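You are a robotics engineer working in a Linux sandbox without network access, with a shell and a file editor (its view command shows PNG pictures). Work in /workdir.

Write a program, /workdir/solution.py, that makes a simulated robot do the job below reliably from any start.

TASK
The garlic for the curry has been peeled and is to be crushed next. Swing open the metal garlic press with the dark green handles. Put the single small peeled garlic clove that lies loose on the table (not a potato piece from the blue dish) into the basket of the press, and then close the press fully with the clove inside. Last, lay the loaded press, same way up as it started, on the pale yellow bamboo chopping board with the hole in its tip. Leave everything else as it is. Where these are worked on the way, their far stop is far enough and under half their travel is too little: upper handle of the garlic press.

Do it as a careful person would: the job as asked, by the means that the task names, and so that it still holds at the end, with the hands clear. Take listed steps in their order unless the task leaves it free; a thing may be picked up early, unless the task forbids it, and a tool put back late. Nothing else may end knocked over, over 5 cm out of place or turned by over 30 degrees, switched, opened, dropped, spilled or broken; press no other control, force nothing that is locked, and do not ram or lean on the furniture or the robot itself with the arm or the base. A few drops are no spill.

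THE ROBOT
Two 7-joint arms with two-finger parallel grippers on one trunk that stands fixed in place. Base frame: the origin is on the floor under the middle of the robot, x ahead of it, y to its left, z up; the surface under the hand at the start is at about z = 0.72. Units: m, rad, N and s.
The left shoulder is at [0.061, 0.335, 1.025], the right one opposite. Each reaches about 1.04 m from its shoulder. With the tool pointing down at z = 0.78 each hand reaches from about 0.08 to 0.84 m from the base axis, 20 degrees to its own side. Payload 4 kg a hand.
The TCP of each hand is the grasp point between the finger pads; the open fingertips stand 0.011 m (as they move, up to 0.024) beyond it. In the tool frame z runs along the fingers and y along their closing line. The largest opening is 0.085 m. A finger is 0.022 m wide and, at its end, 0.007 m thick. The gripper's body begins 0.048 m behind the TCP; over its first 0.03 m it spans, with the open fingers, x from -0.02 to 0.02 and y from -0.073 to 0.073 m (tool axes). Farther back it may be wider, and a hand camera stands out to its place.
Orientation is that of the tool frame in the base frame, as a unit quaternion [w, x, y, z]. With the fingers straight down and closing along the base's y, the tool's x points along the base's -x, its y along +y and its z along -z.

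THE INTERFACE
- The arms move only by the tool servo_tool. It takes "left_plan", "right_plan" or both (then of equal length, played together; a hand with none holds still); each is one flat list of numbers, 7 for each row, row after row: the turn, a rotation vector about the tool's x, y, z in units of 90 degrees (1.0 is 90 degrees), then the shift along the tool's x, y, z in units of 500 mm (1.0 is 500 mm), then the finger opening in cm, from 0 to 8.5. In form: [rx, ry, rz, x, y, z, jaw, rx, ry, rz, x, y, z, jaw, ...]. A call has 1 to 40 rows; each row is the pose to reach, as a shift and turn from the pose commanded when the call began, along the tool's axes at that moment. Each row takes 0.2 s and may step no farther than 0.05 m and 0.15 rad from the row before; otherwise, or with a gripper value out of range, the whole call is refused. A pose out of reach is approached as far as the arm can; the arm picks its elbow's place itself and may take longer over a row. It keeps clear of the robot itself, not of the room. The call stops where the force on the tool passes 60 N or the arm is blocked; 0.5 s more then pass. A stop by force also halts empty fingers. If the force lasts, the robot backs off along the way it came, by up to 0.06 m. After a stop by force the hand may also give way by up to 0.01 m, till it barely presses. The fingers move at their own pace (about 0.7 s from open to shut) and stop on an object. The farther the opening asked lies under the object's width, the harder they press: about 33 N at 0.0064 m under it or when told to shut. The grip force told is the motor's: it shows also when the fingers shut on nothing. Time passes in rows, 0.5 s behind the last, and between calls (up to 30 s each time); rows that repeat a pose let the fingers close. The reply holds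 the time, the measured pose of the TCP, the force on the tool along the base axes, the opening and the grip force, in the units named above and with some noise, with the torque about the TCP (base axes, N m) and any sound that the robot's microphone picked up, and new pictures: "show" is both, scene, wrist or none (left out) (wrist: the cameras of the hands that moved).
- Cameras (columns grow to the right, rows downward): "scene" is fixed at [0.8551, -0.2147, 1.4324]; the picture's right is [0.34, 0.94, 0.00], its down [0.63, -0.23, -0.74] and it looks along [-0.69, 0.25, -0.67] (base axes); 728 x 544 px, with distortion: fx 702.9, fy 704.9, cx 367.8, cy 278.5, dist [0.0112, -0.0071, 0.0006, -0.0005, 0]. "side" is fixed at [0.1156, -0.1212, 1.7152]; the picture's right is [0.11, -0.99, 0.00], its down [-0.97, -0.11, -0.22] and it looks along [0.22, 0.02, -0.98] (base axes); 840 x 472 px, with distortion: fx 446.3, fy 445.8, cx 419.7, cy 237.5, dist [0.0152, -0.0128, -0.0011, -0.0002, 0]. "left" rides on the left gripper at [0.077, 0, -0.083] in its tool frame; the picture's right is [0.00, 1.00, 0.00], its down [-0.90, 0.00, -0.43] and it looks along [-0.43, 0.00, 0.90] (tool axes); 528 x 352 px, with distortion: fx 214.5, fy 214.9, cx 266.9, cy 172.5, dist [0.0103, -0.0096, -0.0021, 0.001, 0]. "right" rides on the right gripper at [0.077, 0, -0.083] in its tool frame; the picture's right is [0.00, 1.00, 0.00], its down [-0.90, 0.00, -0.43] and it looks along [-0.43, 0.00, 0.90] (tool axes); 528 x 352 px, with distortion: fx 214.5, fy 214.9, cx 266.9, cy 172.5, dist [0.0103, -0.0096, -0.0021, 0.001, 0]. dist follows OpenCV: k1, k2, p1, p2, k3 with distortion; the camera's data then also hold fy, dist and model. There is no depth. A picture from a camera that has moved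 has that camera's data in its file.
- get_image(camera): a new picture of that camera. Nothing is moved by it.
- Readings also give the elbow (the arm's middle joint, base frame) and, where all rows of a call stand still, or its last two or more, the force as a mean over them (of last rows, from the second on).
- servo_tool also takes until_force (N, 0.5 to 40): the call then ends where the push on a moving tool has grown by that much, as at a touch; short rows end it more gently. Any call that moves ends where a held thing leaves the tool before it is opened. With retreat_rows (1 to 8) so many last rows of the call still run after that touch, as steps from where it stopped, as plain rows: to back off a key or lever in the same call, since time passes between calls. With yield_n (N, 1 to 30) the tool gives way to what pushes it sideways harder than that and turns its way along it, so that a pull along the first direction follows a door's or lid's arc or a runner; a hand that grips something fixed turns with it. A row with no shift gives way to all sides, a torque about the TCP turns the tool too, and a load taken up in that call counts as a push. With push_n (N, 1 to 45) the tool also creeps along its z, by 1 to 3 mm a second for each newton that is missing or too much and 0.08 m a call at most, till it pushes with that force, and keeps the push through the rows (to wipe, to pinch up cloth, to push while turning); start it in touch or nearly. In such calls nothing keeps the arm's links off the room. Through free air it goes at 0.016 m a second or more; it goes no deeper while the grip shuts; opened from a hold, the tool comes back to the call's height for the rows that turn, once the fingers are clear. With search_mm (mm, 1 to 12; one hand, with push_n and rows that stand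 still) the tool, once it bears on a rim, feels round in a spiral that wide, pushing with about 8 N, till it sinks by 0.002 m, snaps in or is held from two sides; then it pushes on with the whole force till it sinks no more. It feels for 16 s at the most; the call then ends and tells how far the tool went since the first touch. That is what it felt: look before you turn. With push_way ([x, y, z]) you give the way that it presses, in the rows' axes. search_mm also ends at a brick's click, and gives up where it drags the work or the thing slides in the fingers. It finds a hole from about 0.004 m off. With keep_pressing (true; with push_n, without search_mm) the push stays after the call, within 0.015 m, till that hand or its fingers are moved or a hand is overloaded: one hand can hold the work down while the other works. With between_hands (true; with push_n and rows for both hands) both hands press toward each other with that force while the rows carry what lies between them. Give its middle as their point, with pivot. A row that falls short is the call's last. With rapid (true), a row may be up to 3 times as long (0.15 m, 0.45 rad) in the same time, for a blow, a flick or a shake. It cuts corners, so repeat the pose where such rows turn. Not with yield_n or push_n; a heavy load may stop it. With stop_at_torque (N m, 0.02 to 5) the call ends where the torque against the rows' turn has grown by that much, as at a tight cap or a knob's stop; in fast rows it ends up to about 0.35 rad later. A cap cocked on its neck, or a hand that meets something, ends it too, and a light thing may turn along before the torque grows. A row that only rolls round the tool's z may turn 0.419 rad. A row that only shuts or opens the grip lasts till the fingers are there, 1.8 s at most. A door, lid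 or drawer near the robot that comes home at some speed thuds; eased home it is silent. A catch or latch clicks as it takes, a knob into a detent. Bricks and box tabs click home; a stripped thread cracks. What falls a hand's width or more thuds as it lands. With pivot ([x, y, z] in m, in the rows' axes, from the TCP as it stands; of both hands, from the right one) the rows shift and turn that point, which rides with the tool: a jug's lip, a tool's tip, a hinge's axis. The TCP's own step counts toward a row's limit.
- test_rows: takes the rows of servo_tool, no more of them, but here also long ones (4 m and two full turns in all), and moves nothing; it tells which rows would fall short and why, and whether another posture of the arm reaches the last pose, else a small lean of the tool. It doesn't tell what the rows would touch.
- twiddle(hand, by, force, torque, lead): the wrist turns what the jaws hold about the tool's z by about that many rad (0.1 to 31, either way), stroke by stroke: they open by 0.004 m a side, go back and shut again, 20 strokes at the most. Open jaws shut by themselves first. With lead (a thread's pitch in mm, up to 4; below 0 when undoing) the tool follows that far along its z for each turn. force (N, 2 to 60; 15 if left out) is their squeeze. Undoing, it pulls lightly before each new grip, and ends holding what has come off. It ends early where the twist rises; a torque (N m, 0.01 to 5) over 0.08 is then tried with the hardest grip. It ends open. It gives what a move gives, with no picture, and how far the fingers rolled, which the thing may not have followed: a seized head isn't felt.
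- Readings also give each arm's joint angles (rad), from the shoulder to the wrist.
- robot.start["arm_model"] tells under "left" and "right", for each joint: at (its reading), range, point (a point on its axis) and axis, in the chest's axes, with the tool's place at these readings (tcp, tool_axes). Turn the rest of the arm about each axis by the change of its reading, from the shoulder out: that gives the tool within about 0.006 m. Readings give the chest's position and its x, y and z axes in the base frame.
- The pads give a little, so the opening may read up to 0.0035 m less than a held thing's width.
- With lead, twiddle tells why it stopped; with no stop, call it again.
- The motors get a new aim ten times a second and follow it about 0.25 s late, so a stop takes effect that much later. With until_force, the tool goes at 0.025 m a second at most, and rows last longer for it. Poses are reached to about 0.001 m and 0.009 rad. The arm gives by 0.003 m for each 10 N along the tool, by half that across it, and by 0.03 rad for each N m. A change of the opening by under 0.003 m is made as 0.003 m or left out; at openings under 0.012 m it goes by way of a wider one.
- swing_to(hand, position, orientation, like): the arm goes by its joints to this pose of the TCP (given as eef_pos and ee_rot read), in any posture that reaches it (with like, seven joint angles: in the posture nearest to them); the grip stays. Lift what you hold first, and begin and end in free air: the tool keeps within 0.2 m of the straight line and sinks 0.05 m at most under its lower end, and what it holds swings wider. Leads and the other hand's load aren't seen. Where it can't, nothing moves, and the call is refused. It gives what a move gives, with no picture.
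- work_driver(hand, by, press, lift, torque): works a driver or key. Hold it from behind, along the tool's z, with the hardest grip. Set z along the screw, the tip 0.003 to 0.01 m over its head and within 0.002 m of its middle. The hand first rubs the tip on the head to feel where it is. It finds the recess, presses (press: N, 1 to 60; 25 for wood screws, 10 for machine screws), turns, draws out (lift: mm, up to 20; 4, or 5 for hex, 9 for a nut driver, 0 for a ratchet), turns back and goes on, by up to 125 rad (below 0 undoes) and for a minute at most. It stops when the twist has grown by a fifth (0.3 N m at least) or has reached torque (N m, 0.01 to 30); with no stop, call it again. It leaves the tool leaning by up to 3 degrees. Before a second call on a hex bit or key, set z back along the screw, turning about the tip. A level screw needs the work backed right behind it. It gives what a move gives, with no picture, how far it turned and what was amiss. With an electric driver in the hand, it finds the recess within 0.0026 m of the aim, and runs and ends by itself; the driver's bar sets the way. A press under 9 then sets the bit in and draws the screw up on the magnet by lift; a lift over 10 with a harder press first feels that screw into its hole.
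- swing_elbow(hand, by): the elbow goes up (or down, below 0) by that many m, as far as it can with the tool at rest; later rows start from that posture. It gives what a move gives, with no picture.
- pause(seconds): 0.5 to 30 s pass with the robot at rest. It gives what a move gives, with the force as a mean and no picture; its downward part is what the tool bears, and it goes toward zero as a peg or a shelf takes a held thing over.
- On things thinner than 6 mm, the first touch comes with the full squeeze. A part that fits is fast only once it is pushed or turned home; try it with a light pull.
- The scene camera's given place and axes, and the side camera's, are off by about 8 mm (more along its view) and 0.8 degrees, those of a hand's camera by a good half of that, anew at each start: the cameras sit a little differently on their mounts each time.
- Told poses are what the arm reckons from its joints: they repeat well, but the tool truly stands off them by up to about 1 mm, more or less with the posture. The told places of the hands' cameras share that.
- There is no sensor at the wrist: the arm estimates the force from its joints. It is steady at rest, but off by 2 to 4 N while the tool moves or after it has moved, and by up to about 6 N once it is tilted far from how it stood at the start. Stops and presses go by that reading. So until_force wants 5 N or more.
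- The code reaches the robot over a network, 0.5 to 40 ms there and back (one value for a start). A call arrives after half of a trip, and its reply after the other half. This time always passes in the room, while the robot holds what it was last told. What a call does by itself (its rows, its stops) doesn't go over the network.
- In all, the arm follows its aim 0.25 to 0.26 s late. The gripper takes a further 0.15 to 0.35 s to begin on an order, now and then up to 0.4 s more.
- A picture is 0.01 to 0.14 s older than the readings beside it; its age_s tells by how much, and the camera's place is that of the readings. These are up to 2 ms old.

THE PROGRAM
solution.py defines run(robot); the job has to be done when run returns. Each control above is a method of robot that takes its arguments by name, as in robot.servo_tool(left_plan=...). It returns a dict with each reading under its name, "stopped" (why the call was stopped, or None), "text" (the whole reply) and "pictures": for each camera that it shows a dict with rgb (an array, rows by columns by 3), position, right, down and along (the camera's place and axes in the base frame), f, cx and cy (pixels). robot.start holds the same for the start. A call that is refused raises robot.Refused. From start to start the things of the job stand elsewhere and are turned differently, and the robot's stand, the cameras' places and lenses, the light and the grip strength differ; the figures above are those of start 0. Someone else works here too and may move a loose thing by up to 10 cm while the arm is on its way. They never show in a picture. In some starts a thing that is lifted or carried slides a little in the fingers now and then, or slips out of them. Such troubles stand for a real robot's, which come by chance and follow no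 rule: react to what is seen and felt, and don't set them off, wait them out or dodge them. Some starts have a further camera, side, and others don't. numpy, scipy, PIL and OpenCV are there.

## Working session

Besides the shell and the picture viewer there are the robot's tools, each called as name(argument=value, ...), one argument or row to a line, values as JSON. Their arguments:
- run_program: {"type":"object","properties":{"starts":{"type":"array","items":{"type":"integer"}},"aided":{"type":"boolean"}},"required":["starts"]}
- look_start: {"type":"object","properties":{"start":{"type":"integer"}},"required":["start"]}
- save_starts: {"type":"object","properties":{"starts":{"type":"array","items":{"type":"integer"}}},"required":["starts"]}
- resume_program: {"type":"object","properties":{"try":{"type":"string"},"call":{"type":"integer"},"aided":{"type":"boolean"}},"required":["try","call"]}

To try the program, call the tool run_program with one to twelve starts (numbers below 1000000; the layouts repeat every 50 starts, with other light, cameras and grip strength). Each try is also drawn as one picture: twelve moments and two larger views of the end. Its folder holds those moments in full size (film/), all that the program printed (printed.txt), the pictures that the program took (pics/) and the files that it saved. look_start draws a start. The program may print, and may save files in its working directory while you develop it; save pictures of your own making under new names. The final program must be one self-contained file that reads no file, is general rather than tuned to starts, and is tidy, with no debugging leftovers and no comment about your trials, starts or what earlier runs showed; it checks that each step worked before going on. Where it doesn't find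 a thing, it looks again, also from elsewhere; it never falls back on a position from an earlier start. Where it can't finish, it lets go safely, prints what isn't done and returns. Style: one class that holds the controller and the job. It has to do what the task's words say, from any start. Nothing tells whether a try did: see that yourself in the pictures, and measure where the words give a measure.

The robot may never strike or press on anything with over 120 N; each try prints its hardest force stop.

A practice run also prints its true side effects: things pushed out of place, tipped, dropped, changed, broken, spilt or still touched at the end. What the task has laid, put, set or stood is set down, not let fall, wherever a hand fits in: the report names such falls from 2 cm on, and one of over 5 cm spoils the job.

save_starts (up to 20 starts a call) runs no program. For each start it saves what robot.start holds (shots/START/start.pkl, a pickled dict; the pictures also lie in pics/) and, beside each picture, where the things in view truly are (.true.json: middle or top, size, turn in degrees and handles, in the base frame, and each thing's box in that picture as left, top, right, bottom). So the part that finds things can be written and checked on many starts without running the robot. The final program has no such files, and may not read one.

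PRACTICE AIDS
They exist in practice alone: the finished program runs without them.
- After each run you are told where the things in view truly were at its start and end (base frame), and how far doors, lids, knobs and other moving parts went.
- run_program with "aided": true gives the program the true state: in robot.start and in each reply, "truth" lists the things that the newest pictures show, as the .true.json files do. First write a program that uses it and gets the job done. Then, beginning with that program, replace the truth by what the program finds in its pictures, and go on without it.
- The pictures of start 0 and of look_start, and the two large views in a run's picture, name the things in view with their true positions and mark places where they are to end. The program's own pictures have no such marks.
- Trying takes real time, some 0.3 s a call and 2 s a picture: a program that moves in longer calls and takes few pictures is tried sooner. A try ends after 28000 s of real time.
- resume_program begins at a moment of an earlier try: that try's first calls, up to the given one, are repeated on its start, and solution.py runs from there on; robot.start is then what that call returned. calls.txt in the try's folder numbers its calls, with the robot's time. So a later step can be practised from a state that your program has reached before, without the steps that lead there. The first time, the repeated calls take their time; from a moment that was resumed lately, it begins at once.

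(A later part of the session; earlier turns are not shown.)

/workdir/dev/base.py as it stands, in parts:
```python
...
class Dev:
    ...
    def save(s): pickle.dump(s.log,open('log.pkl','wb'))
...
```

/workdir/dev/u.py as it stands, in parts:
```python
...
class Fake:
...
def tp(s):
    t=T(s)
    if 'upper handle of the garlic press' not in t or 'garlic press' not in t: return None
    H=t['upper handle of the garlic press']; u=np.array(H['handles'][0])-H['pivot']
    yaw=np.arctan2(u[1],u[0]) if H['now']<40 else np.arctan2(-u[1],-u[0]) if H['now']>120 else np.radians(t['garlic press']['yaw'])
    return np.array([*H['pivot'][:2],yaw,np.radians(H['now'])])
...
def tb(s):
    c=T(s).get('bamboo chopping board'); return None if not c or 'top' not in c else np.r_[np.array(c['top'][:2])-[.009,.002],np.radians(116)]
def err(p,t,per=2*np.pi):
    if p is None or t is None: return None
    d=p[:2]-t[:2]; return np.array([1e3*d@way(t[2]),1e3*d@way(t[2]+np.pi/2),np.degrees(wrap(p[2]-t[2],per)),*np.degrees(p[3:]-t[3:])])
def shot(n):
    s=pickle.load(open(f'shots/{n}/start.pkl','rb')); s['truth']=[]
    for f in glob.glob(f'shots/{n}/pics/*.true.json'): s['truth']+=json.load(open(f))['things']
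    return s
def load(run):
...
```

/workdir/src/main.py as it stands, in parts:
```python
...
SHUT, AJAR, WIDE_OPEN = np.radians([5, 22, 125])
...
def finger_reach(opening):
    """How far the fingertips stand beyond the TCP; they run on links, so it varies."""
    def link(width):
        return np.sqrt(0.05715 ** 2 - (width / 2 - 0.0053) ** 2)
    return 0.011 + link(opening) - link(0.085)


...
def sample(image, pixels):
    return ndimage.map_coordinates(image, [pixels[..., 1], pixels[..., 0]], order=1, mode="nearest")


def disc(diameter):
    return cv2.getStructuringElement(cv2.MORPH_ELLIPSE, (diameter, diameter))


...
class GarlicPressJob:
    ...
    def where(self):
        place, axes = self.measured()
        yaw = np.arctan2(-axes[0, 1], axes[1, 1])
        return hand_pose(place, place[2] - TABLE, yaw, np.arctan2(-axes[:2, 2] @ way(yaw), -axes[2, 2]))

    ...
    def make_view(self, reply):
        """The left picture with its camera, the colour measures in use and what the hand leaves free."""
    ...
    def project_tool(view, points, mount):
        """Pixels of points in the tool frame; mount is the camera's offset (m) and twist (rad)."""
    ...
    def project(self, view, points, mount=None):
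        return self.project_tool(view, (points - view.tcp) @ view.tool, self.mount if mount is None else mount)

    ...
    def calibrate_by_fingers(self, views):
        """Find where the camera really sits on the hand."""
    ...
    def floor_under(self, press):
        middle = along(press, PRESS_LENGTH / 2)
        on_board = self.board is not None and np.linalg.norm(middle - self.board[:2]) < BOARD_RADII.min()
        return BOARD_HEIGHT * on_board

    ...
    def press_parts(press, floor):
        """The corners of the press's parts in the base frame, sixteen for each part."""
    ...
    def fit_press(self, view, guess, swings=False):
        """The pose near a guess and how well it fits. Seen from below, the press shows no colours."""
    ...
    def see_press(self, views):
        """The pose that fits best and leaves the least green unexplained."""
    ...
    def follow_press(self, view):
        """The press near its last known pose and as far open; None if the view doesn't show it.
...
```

View /tmp/t.png

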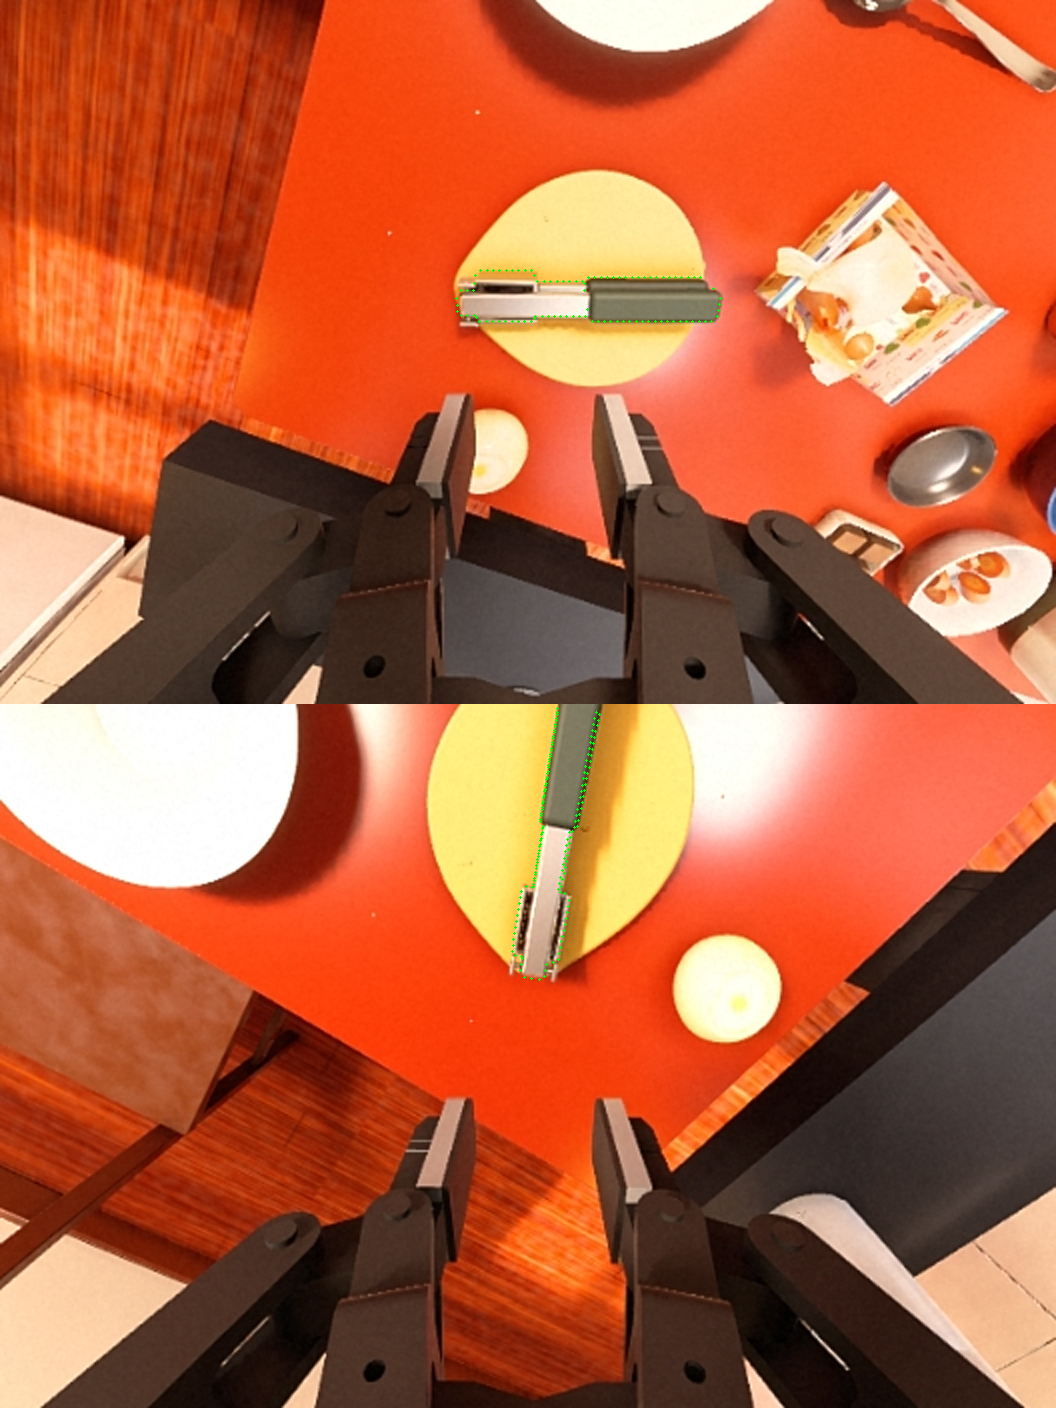

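```bash
cd /workdir && cat > /tmp/c1.py <<'EOF'
exec(open('dev/u.py').read())
np.set_printoptions(precision=3,suppress=True,linewidth=200)
runs=sorted(glob.glob('runs/03[345]_start*'))
for run in runs:
    try: D=pickle.load(open(run+'/log.pkl','rb'))
    except Exception as e: continue
    L=D['log']; j=GarlicPressJob(Fake(L[0])); j.mount=D['mount']; j.board=tb(L[0])
    rows=[];fing=[]
    for n,s in enumerate(L[:160]):
        if 'left' not in s.get('pictures',{}) or tp(s) is None: continue
        t=tp(s)
        if t[3]>0.02 or s['left_eef_pos'][2]<.86 or s['left_gripper_width']<.03: continue
        v=j.make_view(s)
        if j.board is None: j.board=tb(s)
        tops=j.press_parts(t,j.floor_under(t))[:, 2::4].reshape(-1, 2, 2, 3).mean(2)
        share=np.linspace(.1,.9,12)[:,None]
        px=j.project(v,tops[:, :1]*(1-share)+tops[:,1:]*share)[0]
        ok=sample(v.free,px)>.99
        if ok.sum()<6: continue
        sm=cv2.GaussianBlur(s['pictures']['left']['rgb'].astype(np.float32),(0,0),.7)
        c=np.array([np.median(sample(sm[...,k],px)[ok]) for k in range(3)])
        r,g,b=c
        rows.append((n,(r-g)/(r+g+20),(2*g-r-b)/(r+g+b+30),g,j.floor_under(t)))
        f=sm[320:345,205:215].reshape(-1,3).mean(0); fing.append(f)
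    R=np.array(rows); F=np.array(fing)
    if len(R): 
        f=F.mean(0)
        print(run[5:],len(R),'redness',np.percentile(R[:,1],[0,50,100]),'greenness',np.percentile(R[:,2],[0,50,100]),'g',np.percentile(R[:,3],[0,50,100]).round(),'onboard',R[R[:,4]>0][:1,1:3])
EOF
python3 /tmp/c1.py
```

```text
033_start1 12 redness [-0.1   -0.08  -0.067] greenness [0.061 0.07  0.089] g [112. 143. 155.] onboard [[-0.067  0.061]]
033_start12 15 redness [-0.091 -0.084 -0.064] greenness [0.054 0.089 0.101] g [124. 151. 161.] onboard [[-0.064  0.054]]
033_start15 12 redness [-0.095 -0.083 -0.068] greenness [0.057 0.065 0.09 ] g [112. 134. 160.] onboard [[-0.068  0.063]]
033_start16 9 redness [-0.066 -0.055 -0.037] greenness [0.041 0.059 0.078] g [151. 170. 208.] onboard [[-0.037  0.042]]
033_start17 12 redness [-0.097 -0.078 -0.059] greenness [0.044 0.063 0.097] g [120. 154. 170.] onboard [[-0.06   0.048]]
033_start23 12 redness [-0.052 -0.046 -0.026] greenness [0.035 0.043 0.059] g [142. 174. 184.] onboard [[-0.028  0.035]]
033_start36 8 redness [-0.069 -0.058 -0.01 ] greenness [0.031 0.092 0.101] g [121. 137. 192.] onboard []
033_start8 11 redness [-0.075 -0.068 -0.048] greenness [0.049 0.056 0.074] g [122. 138. 152.] onboard []
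034_start10 14 redness [-0.076 -0.064 -0.05 ] greenness [0.057 0.068 0.086] g [111. 147. 169.] onboard []
034_start13 12 redness [-0.092 -0.077 -0.059] greenness [0.064 0.074 0.092] g [ 90. 129. 156.] onboard [[-0.059  0.064]]
034_start14 14 redness [-0.101 -0.085 -0.077] greenness [0.054 0.058 0.075] g [101. 134. 144.] onboard []
034_start3 12 redness [-0.093 -0.077 -0.052] greenness [0.036 0.048 0.074] g [125. 155. 184.] onboard [[-0.063  0.047]]
034_start36 13 redness [-0.076 -0.062 -0.01 ] greenness [0.031 0.097 0.112] g [ 96. 134. 191.] onboard []
034_start4 12 redness [-0.095 -0.078 -0.057] greenness [0.061 0.086 0.104] g [102. 142. 172.] onboard [[-0.065  0.078]]
034_start5 12 redness [-0.115 -0.094 -0.057] greenness [0.019 0.049 0.061] g [124. 158. 177.] onboard [[-0.086  0.052]]
034_start6 12 redness [-0.084 -0.072 -0.053] greenness [0.039 0.051 0.073] g [111. 136. 172.] onboard [[-0.061  0.041]]
034_start7 12 redness [-0.086 -0.061 -0.047] greenness [0.044 0.053 0.087] g [110. 135. 163.] onboard [[-0.051  0.049]]
034_start9 11 redness [-0.087 -0.073 -0.054] greenness [0.04  0.058 0.076] g [118. 172. 195.] onboard []
035_start18 12 redness [-0.065 -0.056 -0.04 ] greenness [0.074 0.084 0.109] g [130. 148. 162.] onboard [[-0.043  0.076]]
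035_start19 11 redness [-0.105 -0.084 -0.072] greenness [0.056 0.065 0.087] g [139. 164. 194.] onboard [[-0.074  0.059]]
035_start20 12 redness [-0.087 -0.07  -0.052] greenness [0.049 0.057 0.076] g [117. 157. 177.] onboard [[-0.052  0.051]]
035_start21 12 redness [-0.088 -0.065 -0.034] greenness [0.048 0.062 0.074] g [108. 151. 195.] onboard [[-0.037  0.062]]
035_start22 15 redness [-0.035 -0.008  0.034] greenness [0.035 0.055 0.077] g [102. 131. 154.] onboard [[0.01 0.06]]
035_start24 15 redness [-0.083 -0.07  -0.057] greenness [0.051 0.062 0.08 ] g [122. 158. 194.] onboard []
035_start25 14 redness [-0.09  -0.073 -0.055] greenness [0.055 0.067 0.091] g [115. 150. 171.] onboard []
035_start26 15 redness [-0.119 -0.095 -0.071] greenness [0.04  0.052 0.073] g [ 94. 136. 163.] onboard []
035_start27 12 redness [-0.073 -0.064 -0.046] greenness [0.054 0.062 0.077] g [111. 159. 175.] onboard [[-0.055  0.055]]
035_start28 12 redness [-0.072 -0.066 -0.044] greenness [0.033 0.042 0.058] g [107. 157. 170.] onboard [[-0.058  0.041]]
```

```bash
cd /workdir && ls runs | sed 's/_start.*//' | sort | uniq -c | tr '\n' ' '; ls shots | tr '\n' ' '; cat > /tmp/c2.py <<'EOF'
exec(open('dev/u.py').read())
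np.set_printoptions(precision=3,suppress=True,linewidth=200)
runs=sorted(glob.glob('runs/03[345]_start*'))
out=[]
for run in runs:
    D=pickle.load(open(run+'/log.pkl','rb'))
    L=D['log']; j=GarlicPressJob(Fake(L[0])); j.mount=D['mount']; j.board=tb(L[0])
    rows=[];fing=[];tips=[];pads=[]
    for n,s in enumerate(L[:160]):
        if 'left' not in s.get('pictures',{}): continue
        v=j.make_view(s)
        sm=cv2.GaussianBlur(s['pictures']['left']['rgb'].astype(np.float32),(0,0),.7)
        if s['left_gripper_width']>.084:
            m=cv2.erode((v.free<.5).astype(np.uint8),disc(15),borderValue=0)>0
            fing.append(np.median(sm[m],0))
            tip=finger_reach(.085)
            P=np.array([(0.0105,sd*0.046,tip-z) for sd in (1,-1) for z in (.004,.008,.012)])
            px=j.project_tool(v,P,j.mount); tips.append([np.mean(sample(sm[...,k],px)) for k in range(3)])
        t=tp(s)
        if t is None or t[3]>0.02 or s['left_eef_pos'][2]<.86 or s['left_gripper_width']<.03: continue
        if j.board is None: j.board=tb(s)
        tops=j.press_parts(t,j.floor_under(t))[:, 2::4].reshape(-1, 2, 2, 3).mean(2)
        share=np.linspace(.1,.9,12)[:,None]
        px=j.project(v,tops[:, :1]*(1-share)+tops[:,1:]*share)[0]
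        ok=sample(v.free,px)>.99
        if ok.sum()<6: continue
        rows.append([np.median(sample(sm[...,k],px)[ok]) for k in range(3)])
    R=np.median(rows,0); F=np.mean(fing,0); Tp=np.mean(tips,0)
    ch=lambda c:np.log([c[0]/c[1],c[2]/c[1]])
    out.append(np.r_[ch(R),ch(F),ch(Tp)])
    print(run[5:],R.round(),ch(R),F.round(),ch(F),Tp.round(),ch(Tp))
O=np.array(out); print(np.corrcoef(O.T)); print(O.std(0)); print(O.mean(0))
for k in (2,4):
    for c in (0,1):
        a=np.polyfit(O[:,k+c],O[:,c],1); print(k,c,a,np.std(O[:,c]-np.polyval(a,O[:,k+c])))
EOF
python3 /tmp/c2.py
```

```text
      1 003       1 004       1 005       1 006       1 007       1 008       1 009       1 010       1 011       1 012       1 013       1 014       1 015       1 016       1 017       1 018       1 019       6 020       2 021       1 022       1 023       3 024       1 025       1 026       3 027       2 028       1 029       1 030       4 031       1 032       8 033      10 034      10 035 0 1 10 11 12 13 14 15 16 17 18 19 2 20 21 22 23 24 25 26 27 28 29 3 30 31 32 33 34 35 36 37 38 39 4 5 6 7 8 9 033_start1 [120. 143. 135.] [-0.178 -0.058] [60. 51. 41.] [ 0.176 -0.213] [151. 144. 139.] [ 0.045 -0.036]
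033_start12 [127. 151. 139.] [-0.178 -0.087] [51. 44. 35.] [ 0.139 -0.228] [144. 137. 133.] [ 0.052 -0.032]
033_start15 [114. 134. 124.] [-0.159 -0.073] [58. 48. 36.] [ 0.198 -0.296] [155. 146. 139.] [ 0.062 -0.043]
033_start16 [149. 170. 154.] [-0.134 -0.1  ] [68. 54. 42.] [ 0.23  -0.259] [172. 157. 153.] [ 0.088 -0.029]
033_start17 [133. 154. 149.] [-0.152 -0.036] [49. 37. 30.] [ 0.265 -0.219] [140. 130. 129.] [ 0.075 -0.013]
033_start23 [159. 174. 163.] [-0.091 -0.068] [82. 65. 56.] [ 0.24  -0.147] [185. 164. 157.] [ 0.121 -0.046]
033_start36 [121. 137. 116.] [-0.128 -0.168] [62. 49. 42.] [ 0.241 -0.156] [145. 131. 122.] [ 0.098 -0.077]
033_start8 [120. 138. 134.] [-0.138 -0.033] [56. 46. 43.] [ 0.203 -0.066] [151. 136. 134.] [ 0.109 -0.01 ]
034_start10 [127. 147. 133.] [-0.145 -0.094] [60. 49. 40.] [ 0.196 -0.202] [162. 148. 140.] [ 0.088 -0.053]
034_start13 [111. 129. 119.] [-0.155 -0.081] [61. 50. 42.] [ 0.189 -0.188] [149. 141. 134.] [ 0.057 -0.045]
034_start14 [111. 134. 133.] [-0.189 -0.005] [57. 50. 49.] [ 0.133 -0.014] [144. 136. 139.] [0.054 0.022]
034_start3 [132. 155. 156.] [-0.165  0.002] [76. 65. 59.] [ 0.156 -0.094] [174. 165. 162.] [ 0.053 -0.015]
034_start36 [115. 134. 112.] [-0.148 -0.173] [62. 49. 42.] [ 0.245 -0.154] [144. 131. 121.] [ 0.099 -0.077]
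034_start4 [120. 142. 128.] [-0.163 -0.1  ] [68. 59. 53.] [ 0.148 -0.106] [156. 146. 139.] [ 0.064 -0.05 ]
034_start5 [129. 158. 163.] [-0.203  0.035] [66. 55. 57.] [0.185 0.028] [144. 140. 146.] [0.031 0.042]
034_start6 [117. 136. 133.] [-0.15  -0.018] [46. 35. 26.] [ 0.275 -0.292] [136. 123. 120.] [ 0.095 -0.029]
034_start7 [119. 135. 128.] [-0.127 -0.056] [50. 40. 31.] [ 0.205 -0.255] [136. 126. 123.] [ 0.072 -0.027]
034_start9 [148. 172. 163.] [-0.154 -0.053] [77. 67. 56.] [ 0.144 -0.175] [185. 178. 177.] [ 0.04  -0.005]
035_start18 [130. 148. 127.] [-0.128 -0.153] [71. 58. 44.] [ 0.202 -0.27 ] [174. 158. 147.] [ 0.095 -0.077]
035_start19 [137. 164. 161.] [-0.179 -0.02 ] [49. 39. 32.] [ 0.228 -0.206] [138. 133. 131.] [ 0.035 -0.015]
035_start20 [135. 157. 150.] [-0.153 -0.048] [44. 31. 22.] [ 0.344 -0.34 ] [121. 104.  97.] [ 0.153 -0.07 ]
035_start21 [134. 151. 142.] [-0.118 -0.058] [75. 57. 45.] [ 0.281 -0.236] [167. 151. 142.] [ 0.098 -0.064]
035_start22 [127. 131. 107.] [-0.036 -0.205] [71. 48. 35.] [ 0.403 -0.299] [162. 132. 115.] [ 0.206 -0.136]
035_start24 [133. 158. 147.] [-0.167 -0.068] [64. 54. 44.] [ 0.176 -0.209] [165. 157. 153.] [ 0.049 -0.028]
035_start25 [129. 150. 140.] [-0.151 -0.067] [68. 57. 44.] [ 0.184 -0.259] [169. 164. 160.] [ 0.027 -0.023]
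035_start26 [110. 136. 141.] [-0.207  0.036] [58. 48. 43.] [ 0.2   -0.098] [135. 126. 125.] [ 0.072 -0.01 ]
035_start27 [138. 159. 151.] [-0.138 -0.051] [78. 67. 61.] [ 0.152 -0.097] [185. 177. 175.] [ 0.041 -0.013]
035_start28 [136. 157. 154.] [-0.144 -0.023] [71. 62. 59.] [ 0.138 -0.042] [164. 157. 161.] [0.045 0.022]
[[ 1.    -0.663  0.615 -0.405  0.739 -0.69 ]
 [-0.663  1.    -0.384  0.455 -0.528  0.846]
 [ 0.615 -0.384  1.    -0.573  0.851 -0.675]
 [-0.405  0.455 -0.573  1.    -0.414  0.648]
 [ 0.739 -0.528  0.851 -0.414  1.    -0.754]
 [-0.69   0.846 -0.675  0.648 -0.754  1.   ]]
[0.033 0.057 0.062 0.091 0.039 0.035]
[-0.149 -0.065  0.21  -0.182  0.076 -0.033]
2 0 [ 0.328 -0.218] 0.025980910643048916
2 1 [ 0.283 -0.014] 0.05067475489330386
4 0 [ 0.628 -0.197] 0.022206530513083494
4 1 [ 1.365 -0.019] 0.030305913270908147
```

save_starts(
  starts=[50,51,52,53,54,55,56,57,58,59,60,61,62,63,64,65,66,67,68,69],
)

```text
shots/50: start.pkl, pics/000_scene.true.json, pics/000_right.true.json, pics/000_left.true.json, pics/000_side.true.json
shots/51: start.pkl, pics/000_scene.true.json, pics/000_right.true.json, pics/000_left.true.json, pics/000_side.true.json
shots/52: start.pkl, pics/000_scene.true.json, pics/000_right.true.json, pics/000_left.true.json, pics/000_side.true.json
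shots/53: start.pkl, pics/000_scene.true.json, pics/000_right.true.json, pics/000_left.true.json, pics/000_side.true.json
shots/54: start.pkl, pics/000_scene.true.json, pics/000_right.true.json, pics/000_left.true.json, pics/000_side.true.json
shots/55: start.pkl, pics/000_scene.true.json, pics/000_right.true.json, pics/000_left.true.json, pics/000_side.true.json
shots/56: start.pkl, pics/000_scene.true.json, pics/000_right.true.json, pics/000_left.true.json, pics/000_side.true.json
shots/57: start.pkl, pics/000_scene.true.json, pics/000_right.true.json, pics/000_left.true.json, pics/000_side.true.json
shots/58: start.pkl, pics/000_scene.true.json, pics/000_right.true.json, pics/000_left.true.json, pics/000_side.true.json
shots/59: start.pkl, pics/000_scene.true.json, pics/000_right.true.json, pics/000_left.true.json, pics/000_side.true.json
shots/60: start.pkl, pics/000_scene.true.json, pics/000_right.true.json, pics/000_left.true.json, pics/000_side.true.json
shots/61: start.pkl, pics/000_scene.true.json, pics/000_right.true.json, pics/000_left.true.json, pics/000_side.true.json
shots/62: start.pkl, pics/000_scene.true.json, pics/000_right.true.json, pics/000_left.true.json, pics/000_side.true.json
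shots/63: start.pkl, pics/000_scene.true.json, pics/000_right.true.json, pics/000_left.true.json, pics/000_side.true.json
shots/64: start.pkl, pics/000_scene.true.json, pics/000_right.true.json, pics/000_left.true.json, pics/000_side.true.json
shots/65: start.pkl, pics/000_scene.true.json, pics/000_right.true.json, pics/000_left.true.json, pics/000_side.true.json
shots/66: start.pkl, pics/000_scene.true.json, pics/000_right.true.json, pics/000_left.true.json, pics/000_side.true.json
shots/67: start.pkl, pics/000_scene.true.json, pics/000_right.true.json, pics/000_left.true.json, pics/000_side.true.json
shots/68: start.pkl, pics/000_scene.true.json, pics/000_right.true.json, pics/000_left.true.json, pics/000_side.true.json
shots/69: start.pkl, pics/000_scene.true.json, pics/000_right.true.json, pics/000_left.true.json, pics/000_side.true.json
```

save_starts(
  starts=[70,71,72,73,74,75,76,77,78,79,80,81,82,83,84,85,86,87,88,89],
)

```text
shots/70: start.pkl, pics/000_scene.true.json, pics/000_right.true.json, pics/000_left.true.json, pics/000_side.true.json
shots/71: start.pkl, pics/000_scene.true.json, pics/000_right.true.json, pics/000_left.true.json, pics/000_side.true.json
shots/72: start.pkl, pics/000_scene.true.json, pics/000_right.true.json, pics/000_left.true.json, pics/000_side.true.json
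shots/73: start.pkl, pics/000_scene.true.json, pics/000_right.true.json, pics/000_left.true.json, pics/000_side.true.json
shots/74: start.pkl, pics/000_scene.true.json, pics/000_right.true.json, pics/000_left.true.json, pics/000_side.true.json
shots/75: start.pkl, pics/000_scene.true.json, pics/000_right.true.json, pics/000_left.true.json, pics/000_side.true.json
shots/76: start.pkl, pics/000_scene.true.json, pics/000_right.true.json, pics/000_left.true.json, pics/000_side.true.json
shots/77: start.pkl, pics/000_scene.true.json, pics/000_right.true.json, pics/000_left.true.json, pics/000_side.true.json
shots/78: start.pkl, pics/000_scene.true.json, pics/000_right.true.json, pics/000_left.true.json, pics/000_side.true.json
shots/79: start.pkl, pics/000_scene.true.json, pics/000_right.true.json, pics/000_left.true.json, pics/000_side.true.json
shots/80: start.pkl, pics/000_scene.true.json, pics/000_right.true.json, pics/000_left.true.json, pics/000_side.true.json
shots/81: start.pkl, pics/000_scene.true.json, pics/000_right.true.json, pics/000_left.true.json, pics/000_side.true.json
shots/82: start.pkl, pics/000_scene.true.json, pics/000_right.true.json, pics/000_left.true.json, pics/000_side.true.json
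shots/83: start.pkl, pics/000_scene.true.json, pics/000_right.true.json, pics/000_left.true.json, pics/000_side.true.json
shots/84: start.pkl, pics/000_scene.true.json, pics/000_right.true.json, pics/000_left.true.json, pics/000_side.true.json
shots/85: start.pkl, pics/000_scene.true.json, pics/000_right.true.json, pics/000_left.true.json, pics/000_side.true.json
shots/86: start.pkl, pics/000_scene.true.json, pics/000_right.true.json, pics/000_left.true.json, pics/000_side.true.json
shots/87: start.pkl, pics/000_scene.true.json, pics/000_right.true.json, pics/000_left.true.json, pics/000_side.true.json
shots/88: start.pkl, pics/000_scene.true.json, pics/000_right.true.json, pics/000_left.true.json, pics/000_side.true.json
shots/89: start.pkl, pics/000_scene.true.json, pics/000_right.true.json, pics/000_left.true.json, pics/000_side.true.json
```

save_starts(
  starts=[100,101,102,103,104,105,106,107,108,109,110,111,112,113,114,115,116,117,118,119],
)

```text
shots/100: start.pkl, pics/000_scene.true.json, pics/000_right.true.json, pics/000_left.true.json, pics/000_side.true.json
shots/101: start.pkl, pics/000_scene.true.json, pics/000_right.true.json, pics/000_left.true.json, pics/000_side.true.json
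shots/102: start.pkl, pics/000_scene.true.json, pics/000_right.true.json, pics/000_left.true.json, pics/000_side.true.json
shots/103: start.pkl, pics/000_scene.true.json, pics/000_right.true.json, pics/000_left.true.json, pics/000_side.true.json
shots/104: start.pkl, pics/000_scene.true.json, pics/000_right.true.json, pics/000_left.true.json, pics/000_side.true.json
shots/105: start.pkl, pics/000_scene.true.json, pics/000_right.true.json, pics/000_left.true.json, pics/000_side.true.json
shots/106: start.pkl, pics/000_scene.true.json, pics/000_right.true.json, pics/000_left.true.json, pics/000_side.true.json
shots/107: start.pkl, pics/000_scene.true.json, pics/000_right.true.json, pics/000_left.true.json, pics/000_side.true.json
shots/108: start.pkl, pics/000_scene.true.json, pics/000_right.true.json, pics/000_left.true.json, pics/000_side.true.json
shots/109: start.pkl, pics/000_scene.true.json, pics/000_right.true.json, pics/000_left.true.json, pics/000_side.true.json
shots/110: start.pkl, pics/000_scene.true.json, pics/000_right.true.json, pics/000_left.true.json, pics/000_side.true.json
shots/111: start.pkl, pics/000_scene.true.json, pics/000_right.true.json, pics/000_left.true.json, pics/000_side.true.json
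shots/112: start.pkl, pics/000_scene.true.json, pics/000_right.true.json, pics/000_left.true.json, pics/000_side.true.json
shots/113: start.pkl, pics/000_scene.true.json, pics/000_right.true.json, pics/000_left.true.json, pics/000_side.true.json
shots/114: start.pkl, pics/000_scene.true.json, pics/000_right.true.json, pics/000_left.true.json, pics/000_side.true.json
shots/115: start.pkl, pics/000_scene.true.json, pics/000_right.true.json, pics/000_left.true.json, pics/000_side.true.json
shots/116: start.pkl, pics/000_scene.true.json, pics/000_right.true.json, pics/000_left.true.json, pics/000_side.true.json
shots/117: start.pkl, pics/000_scene.true.json, pics/000_right.true.json, pics/000_left.true.json, pics/000_side.true.json
shots/118: start.pkl, pics/000_scene.true.json, pics/000_right.true.json, pics/000_left.true.json, pics/000_side.true.json
shots/119: start.pkl, pics/000_scene.true.json, pics/000_right.true.json, pics/000_left.true.json, pics/000_side.true.json
```

save_starts(
  starts=[120,121,122,123,124,125,126,127,128,129,130,131,132,133,134,135,136,137,138,139],
)

```text
shots/120: start.pkl, pics/000_scene.true.json, pics/000_right.true.json, pics/000_left.true.json, pics/000_side.true.json
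shots/121: start.pkl, pics/000_scene.true.json, pics/000_right.true.json, pics/000_left.true.json, pics/000_side.true.json
shots/122: start.pkl, pics/000_scene.true.json, pics/000_right.true.json, pics/000_left.true.json, pics/000_side.true.json
shots/123: start.pkl, pics/000_scene.true.json, pics/000_right.true.json, pics/000_left.true.json, pics/000_side.true.json
shots/124: start.pkl, pics/000_scene.true.json, pics/000_right.true.json, pics/000_left.true.json, pics/000_side.true.json
shots/125: start.pkl, pics/000_scene.true.json, pics/000_right.true.json, pics/000_left.true.json, pics/000_side.true.json
shots/126: start.pkl, pics/000_scene.true.json, pics/000_right.true.json, pics/000_left.true.json, pics/000_side.true.json
shots/127: start.pkl, pics/000_scene.true.json, pics/000_right.true.json, pics/000_left.true.json, pics/000_side.true.json
shots/128: start.pkl, pics/000_scene.true.json, pics/000_right.true.json, pics/000_left.true.json, pics/000_side.true.json
shots/129: start.pkl, pics/000_scene.true.json, pics/000_right.true.json, pics/000_left.true.json, pics/000_side.true.json
shots/130: start.pkl, pics/000_scene.true.json, pics/000_right.true.json, pics/000_left.true.json, pics/000_side.true.json
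shots/131: start.pkl, pics/000_scene.true.json, pics/000_right.true.json, pics/000_left.true.json, pics/000_side.true.json
shots/132: start.pkl, pics/000_scene.true.json, pics/000_right.true.json, pics/000_left.true.json, pics/000_side.true.json
shots/133: start.pkl, pics/000_scene.true.json, pics/000_right.true.json, pics/000_left.true.json, pics/000_side.true.json
shots/134: start.pkl, pics/000_scene.true.json, pics/000_right.true.json, pics/000_left.true.json, pics/000_side.true.json
shots/135: start.pkl, pics/000_scene.true.json, pics/000_right.true.json, pics/000_left.true.json, pics/000_side.true.json
shots/136: start.pkl, pics/000_scene.true.json, pics/000_right.true.json, pics/000_left.true.json, pics/000_side.true.json
shots/137: start.pkl, pics/000_scene.true.json, pics/000_right.true.json, pics/000_left.true.json, pics/000_side.true.json
shots/138: start.pkl, pics/000_scene.true.json, pics/000_right.true.json, pics/000_left.true.json, pics/000_side.true.json
shots/139: start.pkl, pics/000_scene.true.json, pics/000_right.true.json, pics/000_left.true.json, pics/000_side.true.json
```

```bash
cd /workdir && ls shots | wc -l && cat > /tmp/c3.py <<'EOF'
exec(open('dev/u.py').read())
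np.set_printoptions(precision=3,suppress=True,linewidth=200)
import os
out=[]
for n in sorted(map(int,os.listdir('shots'))):
    s=shot(n); j=GarlicPressJob(Fake(s)); v=j.make_view(s); j.calibrate_by_fingers([v])
    sm=cv2.GaussianBlur(s['pictures']['left']['rgb'].astype(np.float32),(0,0),.7)
    tip=finger_reach(.085)
    P=np.array([(0.0105,sd*0.046,tip-z) for sd in (1,-1) for z in (.004,.008,.012)])
    px=j.project_tool(v,P,j.mount); Tp=np.array([np.mean(sample(sm[...,k],px)) for k in range(3)])
    t=tp(s); R=np.full(3,np.nan)
    if t is not None:
        tops=j.press_parts(t,0)[:, 2::4].reshape(-1, 2, 2, 3).mean(2)
        share=np.linspace(.1,.9,12)[:,None]
        px=j.project(v,tops[:, :1]*(1-share)+tops[:,1:]*share)[0]
        ok=sample(v.free,px)>.99
        if ok.sum()>=5: R=np.array([np.median(sample(sm[...,k],px)[ok]) for k in range(3)])
    ch=lambda c:np.log([c[0]/c[1],c[2]/c[1]])
    r,g,b=R
    out.append(np.r_[n,ch(R),ch(Tp),Tp[1],g,(r-g)/(r+g+20),(2*g-r-b)/(r+g+b+30)])
O=np.array(out); np.save('/tmp/O.npy',O)
print('n, sleeve r/g b/g, tips r/g b/g, tip g, sleeve g, redness, greenness')
for k in (3,4,5,6,7,8):
    o=O[np.isfinite(O[:,k])]; o=o[np.argsort(o[:,k])]; print(k,'lo',[(int(a[0]),round(a[k],3)) for a in o[:4]],'med',np.median(o[:,k]).round(3),'hi',[(int(a[0]),round(a[k],3)) for a in o[-6:]])
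print(np.isfinite(O[:,1]).sum())
EOF
python3 /tmp/c3.py 2>&1 | sed 's/np.float64//g'
```

```text
120
n, sleeve r/g b/g, tips r/g b/g, tip g, sleeve g, redness, greenness
3 lo [(117, (-0.083)), (56, (-0.039)), (0, (-0.02)), (15, (-0.017))] med 0.071 hi [(32, (0.212)), (36, (0.212)), (119, (0.216)), (29, (0.243)), (22, (0.245)), (80, (0.33))]
4 lo [(80, (-0.301)), (119, (-0.207)), (115, (-0.192)), (32, (-0.183))] med -0.034 hi [(122, (0.045)), (137, (0.046)), (63, (0.046)), (139, (0.047)), (132, (0.077)), (117, (0.097))]
5 lo [(68, (70.604)), (36, (79.112)), (65, (80.795)), (72, (83.523))] med 122.41 hi [(128, (172.771)), (27, (175.24)), (109, (185.149)), (9, (192.336)), (114, (199.11)), (31, (204.989))]
6 lo [(115, (98.899)), (60, (107.773)), (55, (108.979)), (71, (110.029))] med 145.818 hi [(31, (183.688)), (9, (185.493)), (107, (186.304)), (126, (188.553)), (74, (206.087)), (114, (208.902))]
7 lo [(65, (-0.117)), (117, (-0.108)), (120, (-0.105)), (26, (-0.104))] med -0.063 hi [(102, (-0.031)), (88, (-0.029)), (70, (-0.027)), (51, (-0.023)), (22, (-0.014)), (80, (-0.014))]
8 lo [(114, (0.03)), (108, (0.035)), (137, (0.035)), (132, (0.036))] med 0.063 hi [(101, (0.09)), (4, (0.094)), (129, (0.096)), (36, (0.097)), (60, (0.099)), (115, (0.102))]
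104
```

```bash
cd /workdir && nproc && cat > dev/t9.py <<'EOF'
# t9.py gainR gainG gainB runs... : replay press recognition on recorded views under a colour cast
exec(open('dev/u.py').read())
from multiprocessing import Pool
import os
cv2.setNumThreads(1)
gain=np.array(list(map(float,sys.argv[1:4])))
def cast(s):
    s=dict(s); p=dict(s['pictures']['left']); a=p['rgb'].astype(np.float32)
    p['rgb']=np.where(a>=253,np.maximum(a*gain,253),a*gain).clip(0,255).astype(np.uint8); s['pictures']={'left':p}; return s
def one(run):
    D=pickle.load(open(run+'/log.pkl','rb')); L=D['log']; j=GarlicPressJob(Fake(L[0])); j.mount=D['mount']
    j.board=next(tb(s) for s in L if tb(s) is not None); res=[]; sv=[]
    seen_none=0
    for n,s in enumerate(L[:175]):
        if 'left' not in s.get('pictures',{}): continue
        t=tp(s); w=s.get('where','survey')
        if w=='survey':
            sv.append(j.make_view(cast(s)))
            if len(sv)==5:
                j.press=None; p=j.see_press(sv); t=next(tp(q) for q in L if tp(q) is not None)
                res.append((run[5:],n,'survey',err(p,t),max(j.fit_press(v,t)[0] for v in sv)))
            continue
        if t is None or s['left_gripper_width']<.03: continue
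        if t[3]<0.02: t[3]=0
        if t[3]>2.1: t[3]=WIDE_OPEN
        v=j.make_view(cast(s)); j.press=t+[.002,-.002,.01,0]
        high=s['left_eef_pos'][2]>.96
        if w=='take_stock' and high:
            if n>2 and L[n-3].get('where')=='take_stock': continue
            res.append((run[5:],n,'stock',err(j.see_press([v]),t),j.fit_press(v,t)[0]))
        elif not high and (w!='load_clove'):
            res.append((run[5:],n,'follow',err(j.follow_press(v),t),j.fit_press(v,t)[0]))
    return res
with Pool(os.cpu_count()) as P: R=sum(P.map(one,sys.argv[4:]),[])
for kind in ('survey','stock','follow'):
    r=[x for x in R if x[2]==kind]
    bad=[x for x in r if x[3] is None or np.hypot(*x[3][:2])>14 or abs(x[3][2])>5 or abs(x[3][3])>10]
    print(kind,len(r),'match pct',np.percentile([x[4] for x in r],[0,2,10,50]).round(2).tolist(),'bad',len(bad),[(x[0],x[1],None if x[3] is None else x[3].round().tolist(),round(float(x[4]),2)) for x in bad[:8]])
EOF
time python3 dev/t9.py 1 1 1 runs/03[345]_start*
```

```text
2
survey 28 match pct [0.5, 0.52, 0.57, 0.62] bad 0 []
stock 43 match pct [0.44, 0.45, 0.5, 0.58] bad 1 [('033_start36', 172, [0.0, -12.0, 5.0, 1.0], 0.47)]
follow 417 match pct [0.0, 0.42, 0.47, 0.59] bad 1 [('035_start22', 168, None, 0.0)]
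real	0m29.603s
user	0m51.236s
sys	0m1.484s
```

```bash
cd /workdir && python3 - <<'EOF'
s=open('dev/t9.py').read()
s=s.replace("""        if 'left' not in s.get('pictures',{}): continue
        t=tp(s)""","""        if s.get('where')!='take_stock': seen_none=0
        if 'left' not in s.get('pictures',{}): continue
        seen_none+=1
        t=tp(s)""")
s=s.replace("if n>2 and L[n-3].get('where')=='take_stock': continue","if seen_none>1: continue")
s=s.replace("high=s['left_eef_pos'][2]>.96","high=s['left_eef_pos'][2]>.96 or (w=='take_stock' and seen_none>2)")
open('dev/t9.py','w').write(s)
EOF
for g in "1 1 1" "1.1 1 .88" ".93 1 1.1" "1.04 .96 1.04"; do echo == $g; python3 dev/t9.py $g runs/03[345]_start*; done
```

```text
== 1 1 1
survey 28 match pct [0.5, 0.52, 0.57, 0.62] bad 0 []
stock 183 match pct [0.19, 0.49, 0.54, 0.63] bad 2 [('033_start36', 172, [0.0, -12.0, 5.0, 1.0], 0.47), ('035_start22', 144, None, 0.19)]
follow 416 match pct [0.2, 0.43, 0.47, 0.59] bad 0 []
== 1.1 1 .88
survey 28 match pct [0.12, 0.33, 0.55, 0.62] bad 1 [('035_start22', 13, None, 0.12)]
stock 183 match pct [0.0, 0.0, 0.44, 0.63] bad 13 [('033_start16', 143, None, 0.32), ('033_start23', 54, None, 0.3), ('033_start23', 83, None, 0.3), ('033_start23', 145, None, 0.1), ('033_start36', 172, None, 0.36), ('035_start18', 144, None, 0.36), ('035_start21', 152, None, 0.28), ('035_start22', 42, None, 0.0)]
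follow 416 match pct [0.0, 0.0, 0.46, 0.59] bad 13 [('034_start36', 127, None, 0.12), ('035_start22', 19, None, 0.0), ('035_start22', 21, None, 0.02), ('035_start22', 24, None, 0.07), ('035_start22', 45, None, 0.0), ('035_start22', 48, None, 0.0), ('035_start22', 59, None, 0.0), ('035_start22', 83, None, 0.0)]
== .93 1 1.1
survey 28 match pct [0.52, 0.52, 0.52, 0.62] bad 0 []
stock 183 match pct [0.4, 0.45, 0.5, 0.61] bad 1 [('033_start36', 172, [0.0, -12.0, 5.0, 1.0], 0.57)]
follow 416 match pct [0.14, 0.41, 0.45, 0.58] bad 0 []
== 1.04 .96 1.04
survey 28 match pct [0.05, 0.07, 0.14, 0.34] bad 15 [('033_start23', 13, None, 0.09), ('033_start8', 13, None, 0.27), ('034_start14', 13, None, 0.34), ('034_start3', 13, None, 0.29), ('034_start5', 13, None, 0.15), ('034_start6', 13, None, 0.33), ('034_start7', 13, None, 0.35), ('034_start9', 13, None, 0.21)]
stock 183 match pct [0.0, 0.0, 0.0, 0.2] bad 126 [('033_start1', 38, None, 0.2), ('033_start1', 109, None, 0.16), ('033_start1', 139, None, 0.19), ('033_start12', 53, None, 0.27), ('033_start12', 123, None, 0.29), ('033_start12', 153, None, 0.12), ('033_start15', 40, None, 0.1), ('033_start15', 112, None, 0.14)]
follow 416 match pct [0.0, 0.0, 0.05, 0.41] bad 126 [('033_start1', 19, None, 0.22), ('033_start1', 21, None, 0.26), ('033_start1', 55, None, 0.25), ('033_start16', 19, None, 0.17), ('033_start16', 21, None, 0.25), ('033_start16', 45, None, 0.22), ('033_start16', 48, None, 0.19), ('033_start16', 59, None, 0.05)]
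```

```bash
cd /workdir && python3 - <<'EOF'
import numpy as np
O=np.load('/tmp/O.npy'); O=O[np.isfinite(O[:,1])]
gs=-(O[:,1]+O[:,2])/3; gt=-(O[:,3]+O[:,4])/3
print('greenness sleeve',gs.mean().round(3),gs.std().round(4),'tips',gt.mean().round(3),gt.std().round(4),np.corrcoef(gs,gt)[0,1].round(2),'diff',(gs-gt).std().round(4),np.percentile(gs-gt,[0,2,50,100]).round(3),np.percentile(gs,[0,2,50,100]).round(3))
rs=O[:,1]; rt=O[:,3]
for k in (0,.3,.5,.7,1): print(k,(rs-k*rt).std().round(4),np.percentile(rs-k*(rt-.07),[0,2,50,98,100]).round(3),'|',(gs-k*gt).std().round(4),np.percentile(gs-k*(gt-gt.mean()),[0,2,50,98,100]).round(3))
EOF
cat > /tmp/c4.py <<'EOF'
exec(open('dev/u.py').read())
D=pickle.load(open('runs/035_start22/log.pkl','rb')); L=D['log']; j=GarlicPressJob(Fake(L[0])); j.mount=D['mount']
S=[s for s in L if 'left' in s.get('pictures',{})]
ims=[]
for s in [S[1],S[3],L[144]]+[shot(n) for n in (80,114,108)]:
    v=j.make_view(s); a=cv2.GaussianBlur(s['pictures']['left']['rgb'].astype(np.float32),(0,0),.7); r,g,b=cv2.split(a)
    gn=(2*g-r-b)/(r+g+b+30); ye=(np.minimum(r,g)-b)/(r+g+b+30)
    new=np.clip((gn+.005)/.03,0,1)*np.clip((.08-v.redness)/.03,0,1)*np.clip((235-r)/20,0,1)*np.clip((.15-ye)/.03,0,1)
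    ims.append(np.hstack([s['pictures']['left']['rgb'],np.dstack([v.sleeve*255]*3),np.dstack([new*255]*3)]))
cv2.imwrite('/tmp/t.png',cv2.resize(np.vstack(ims).astype(np.uint8)[...,::-1],None,fx=.7,fy=.7,interpolation=cv2.INTER_AREA))
EOF
python3 /tmp/c4.py
```

```text
greenness sleeve 0.068 0.0163 tips -0.01 0.011 0.53 diff 0.014 [0.039 0.055 0.077 0.116] [0.032 0.039 0.067 0.11 ]
0 0.0449 [-0.253 -0.228 -0.135 -0.05  -0.029] | 0.0163 [0.032 0.039 0.067 0.103 0.11 ]
0.3 0.0394 [-0.241 -0.227 -0.133 -0.075 -0.068] | 0.0148 [0.031 0.042 0.066 0.102 0.107]
0.5 0.0411 [-0.241 -0.235 -0.135 -0.078 -0.056] | 0.0141 [0.03  0.044 0.066 0.103 0.105]
0.7 0.0467 [-0.258 -0.255 -0.135 -0.068 -0.043] | 0.0138 [0.03  0.045 0.066 0.103 0.106]
1 0.06 [-0.293 -0.288 -0.128 -0.051 -0.023] | 0.014 [0.029 0.045 0.067 0.1   0.107]
```

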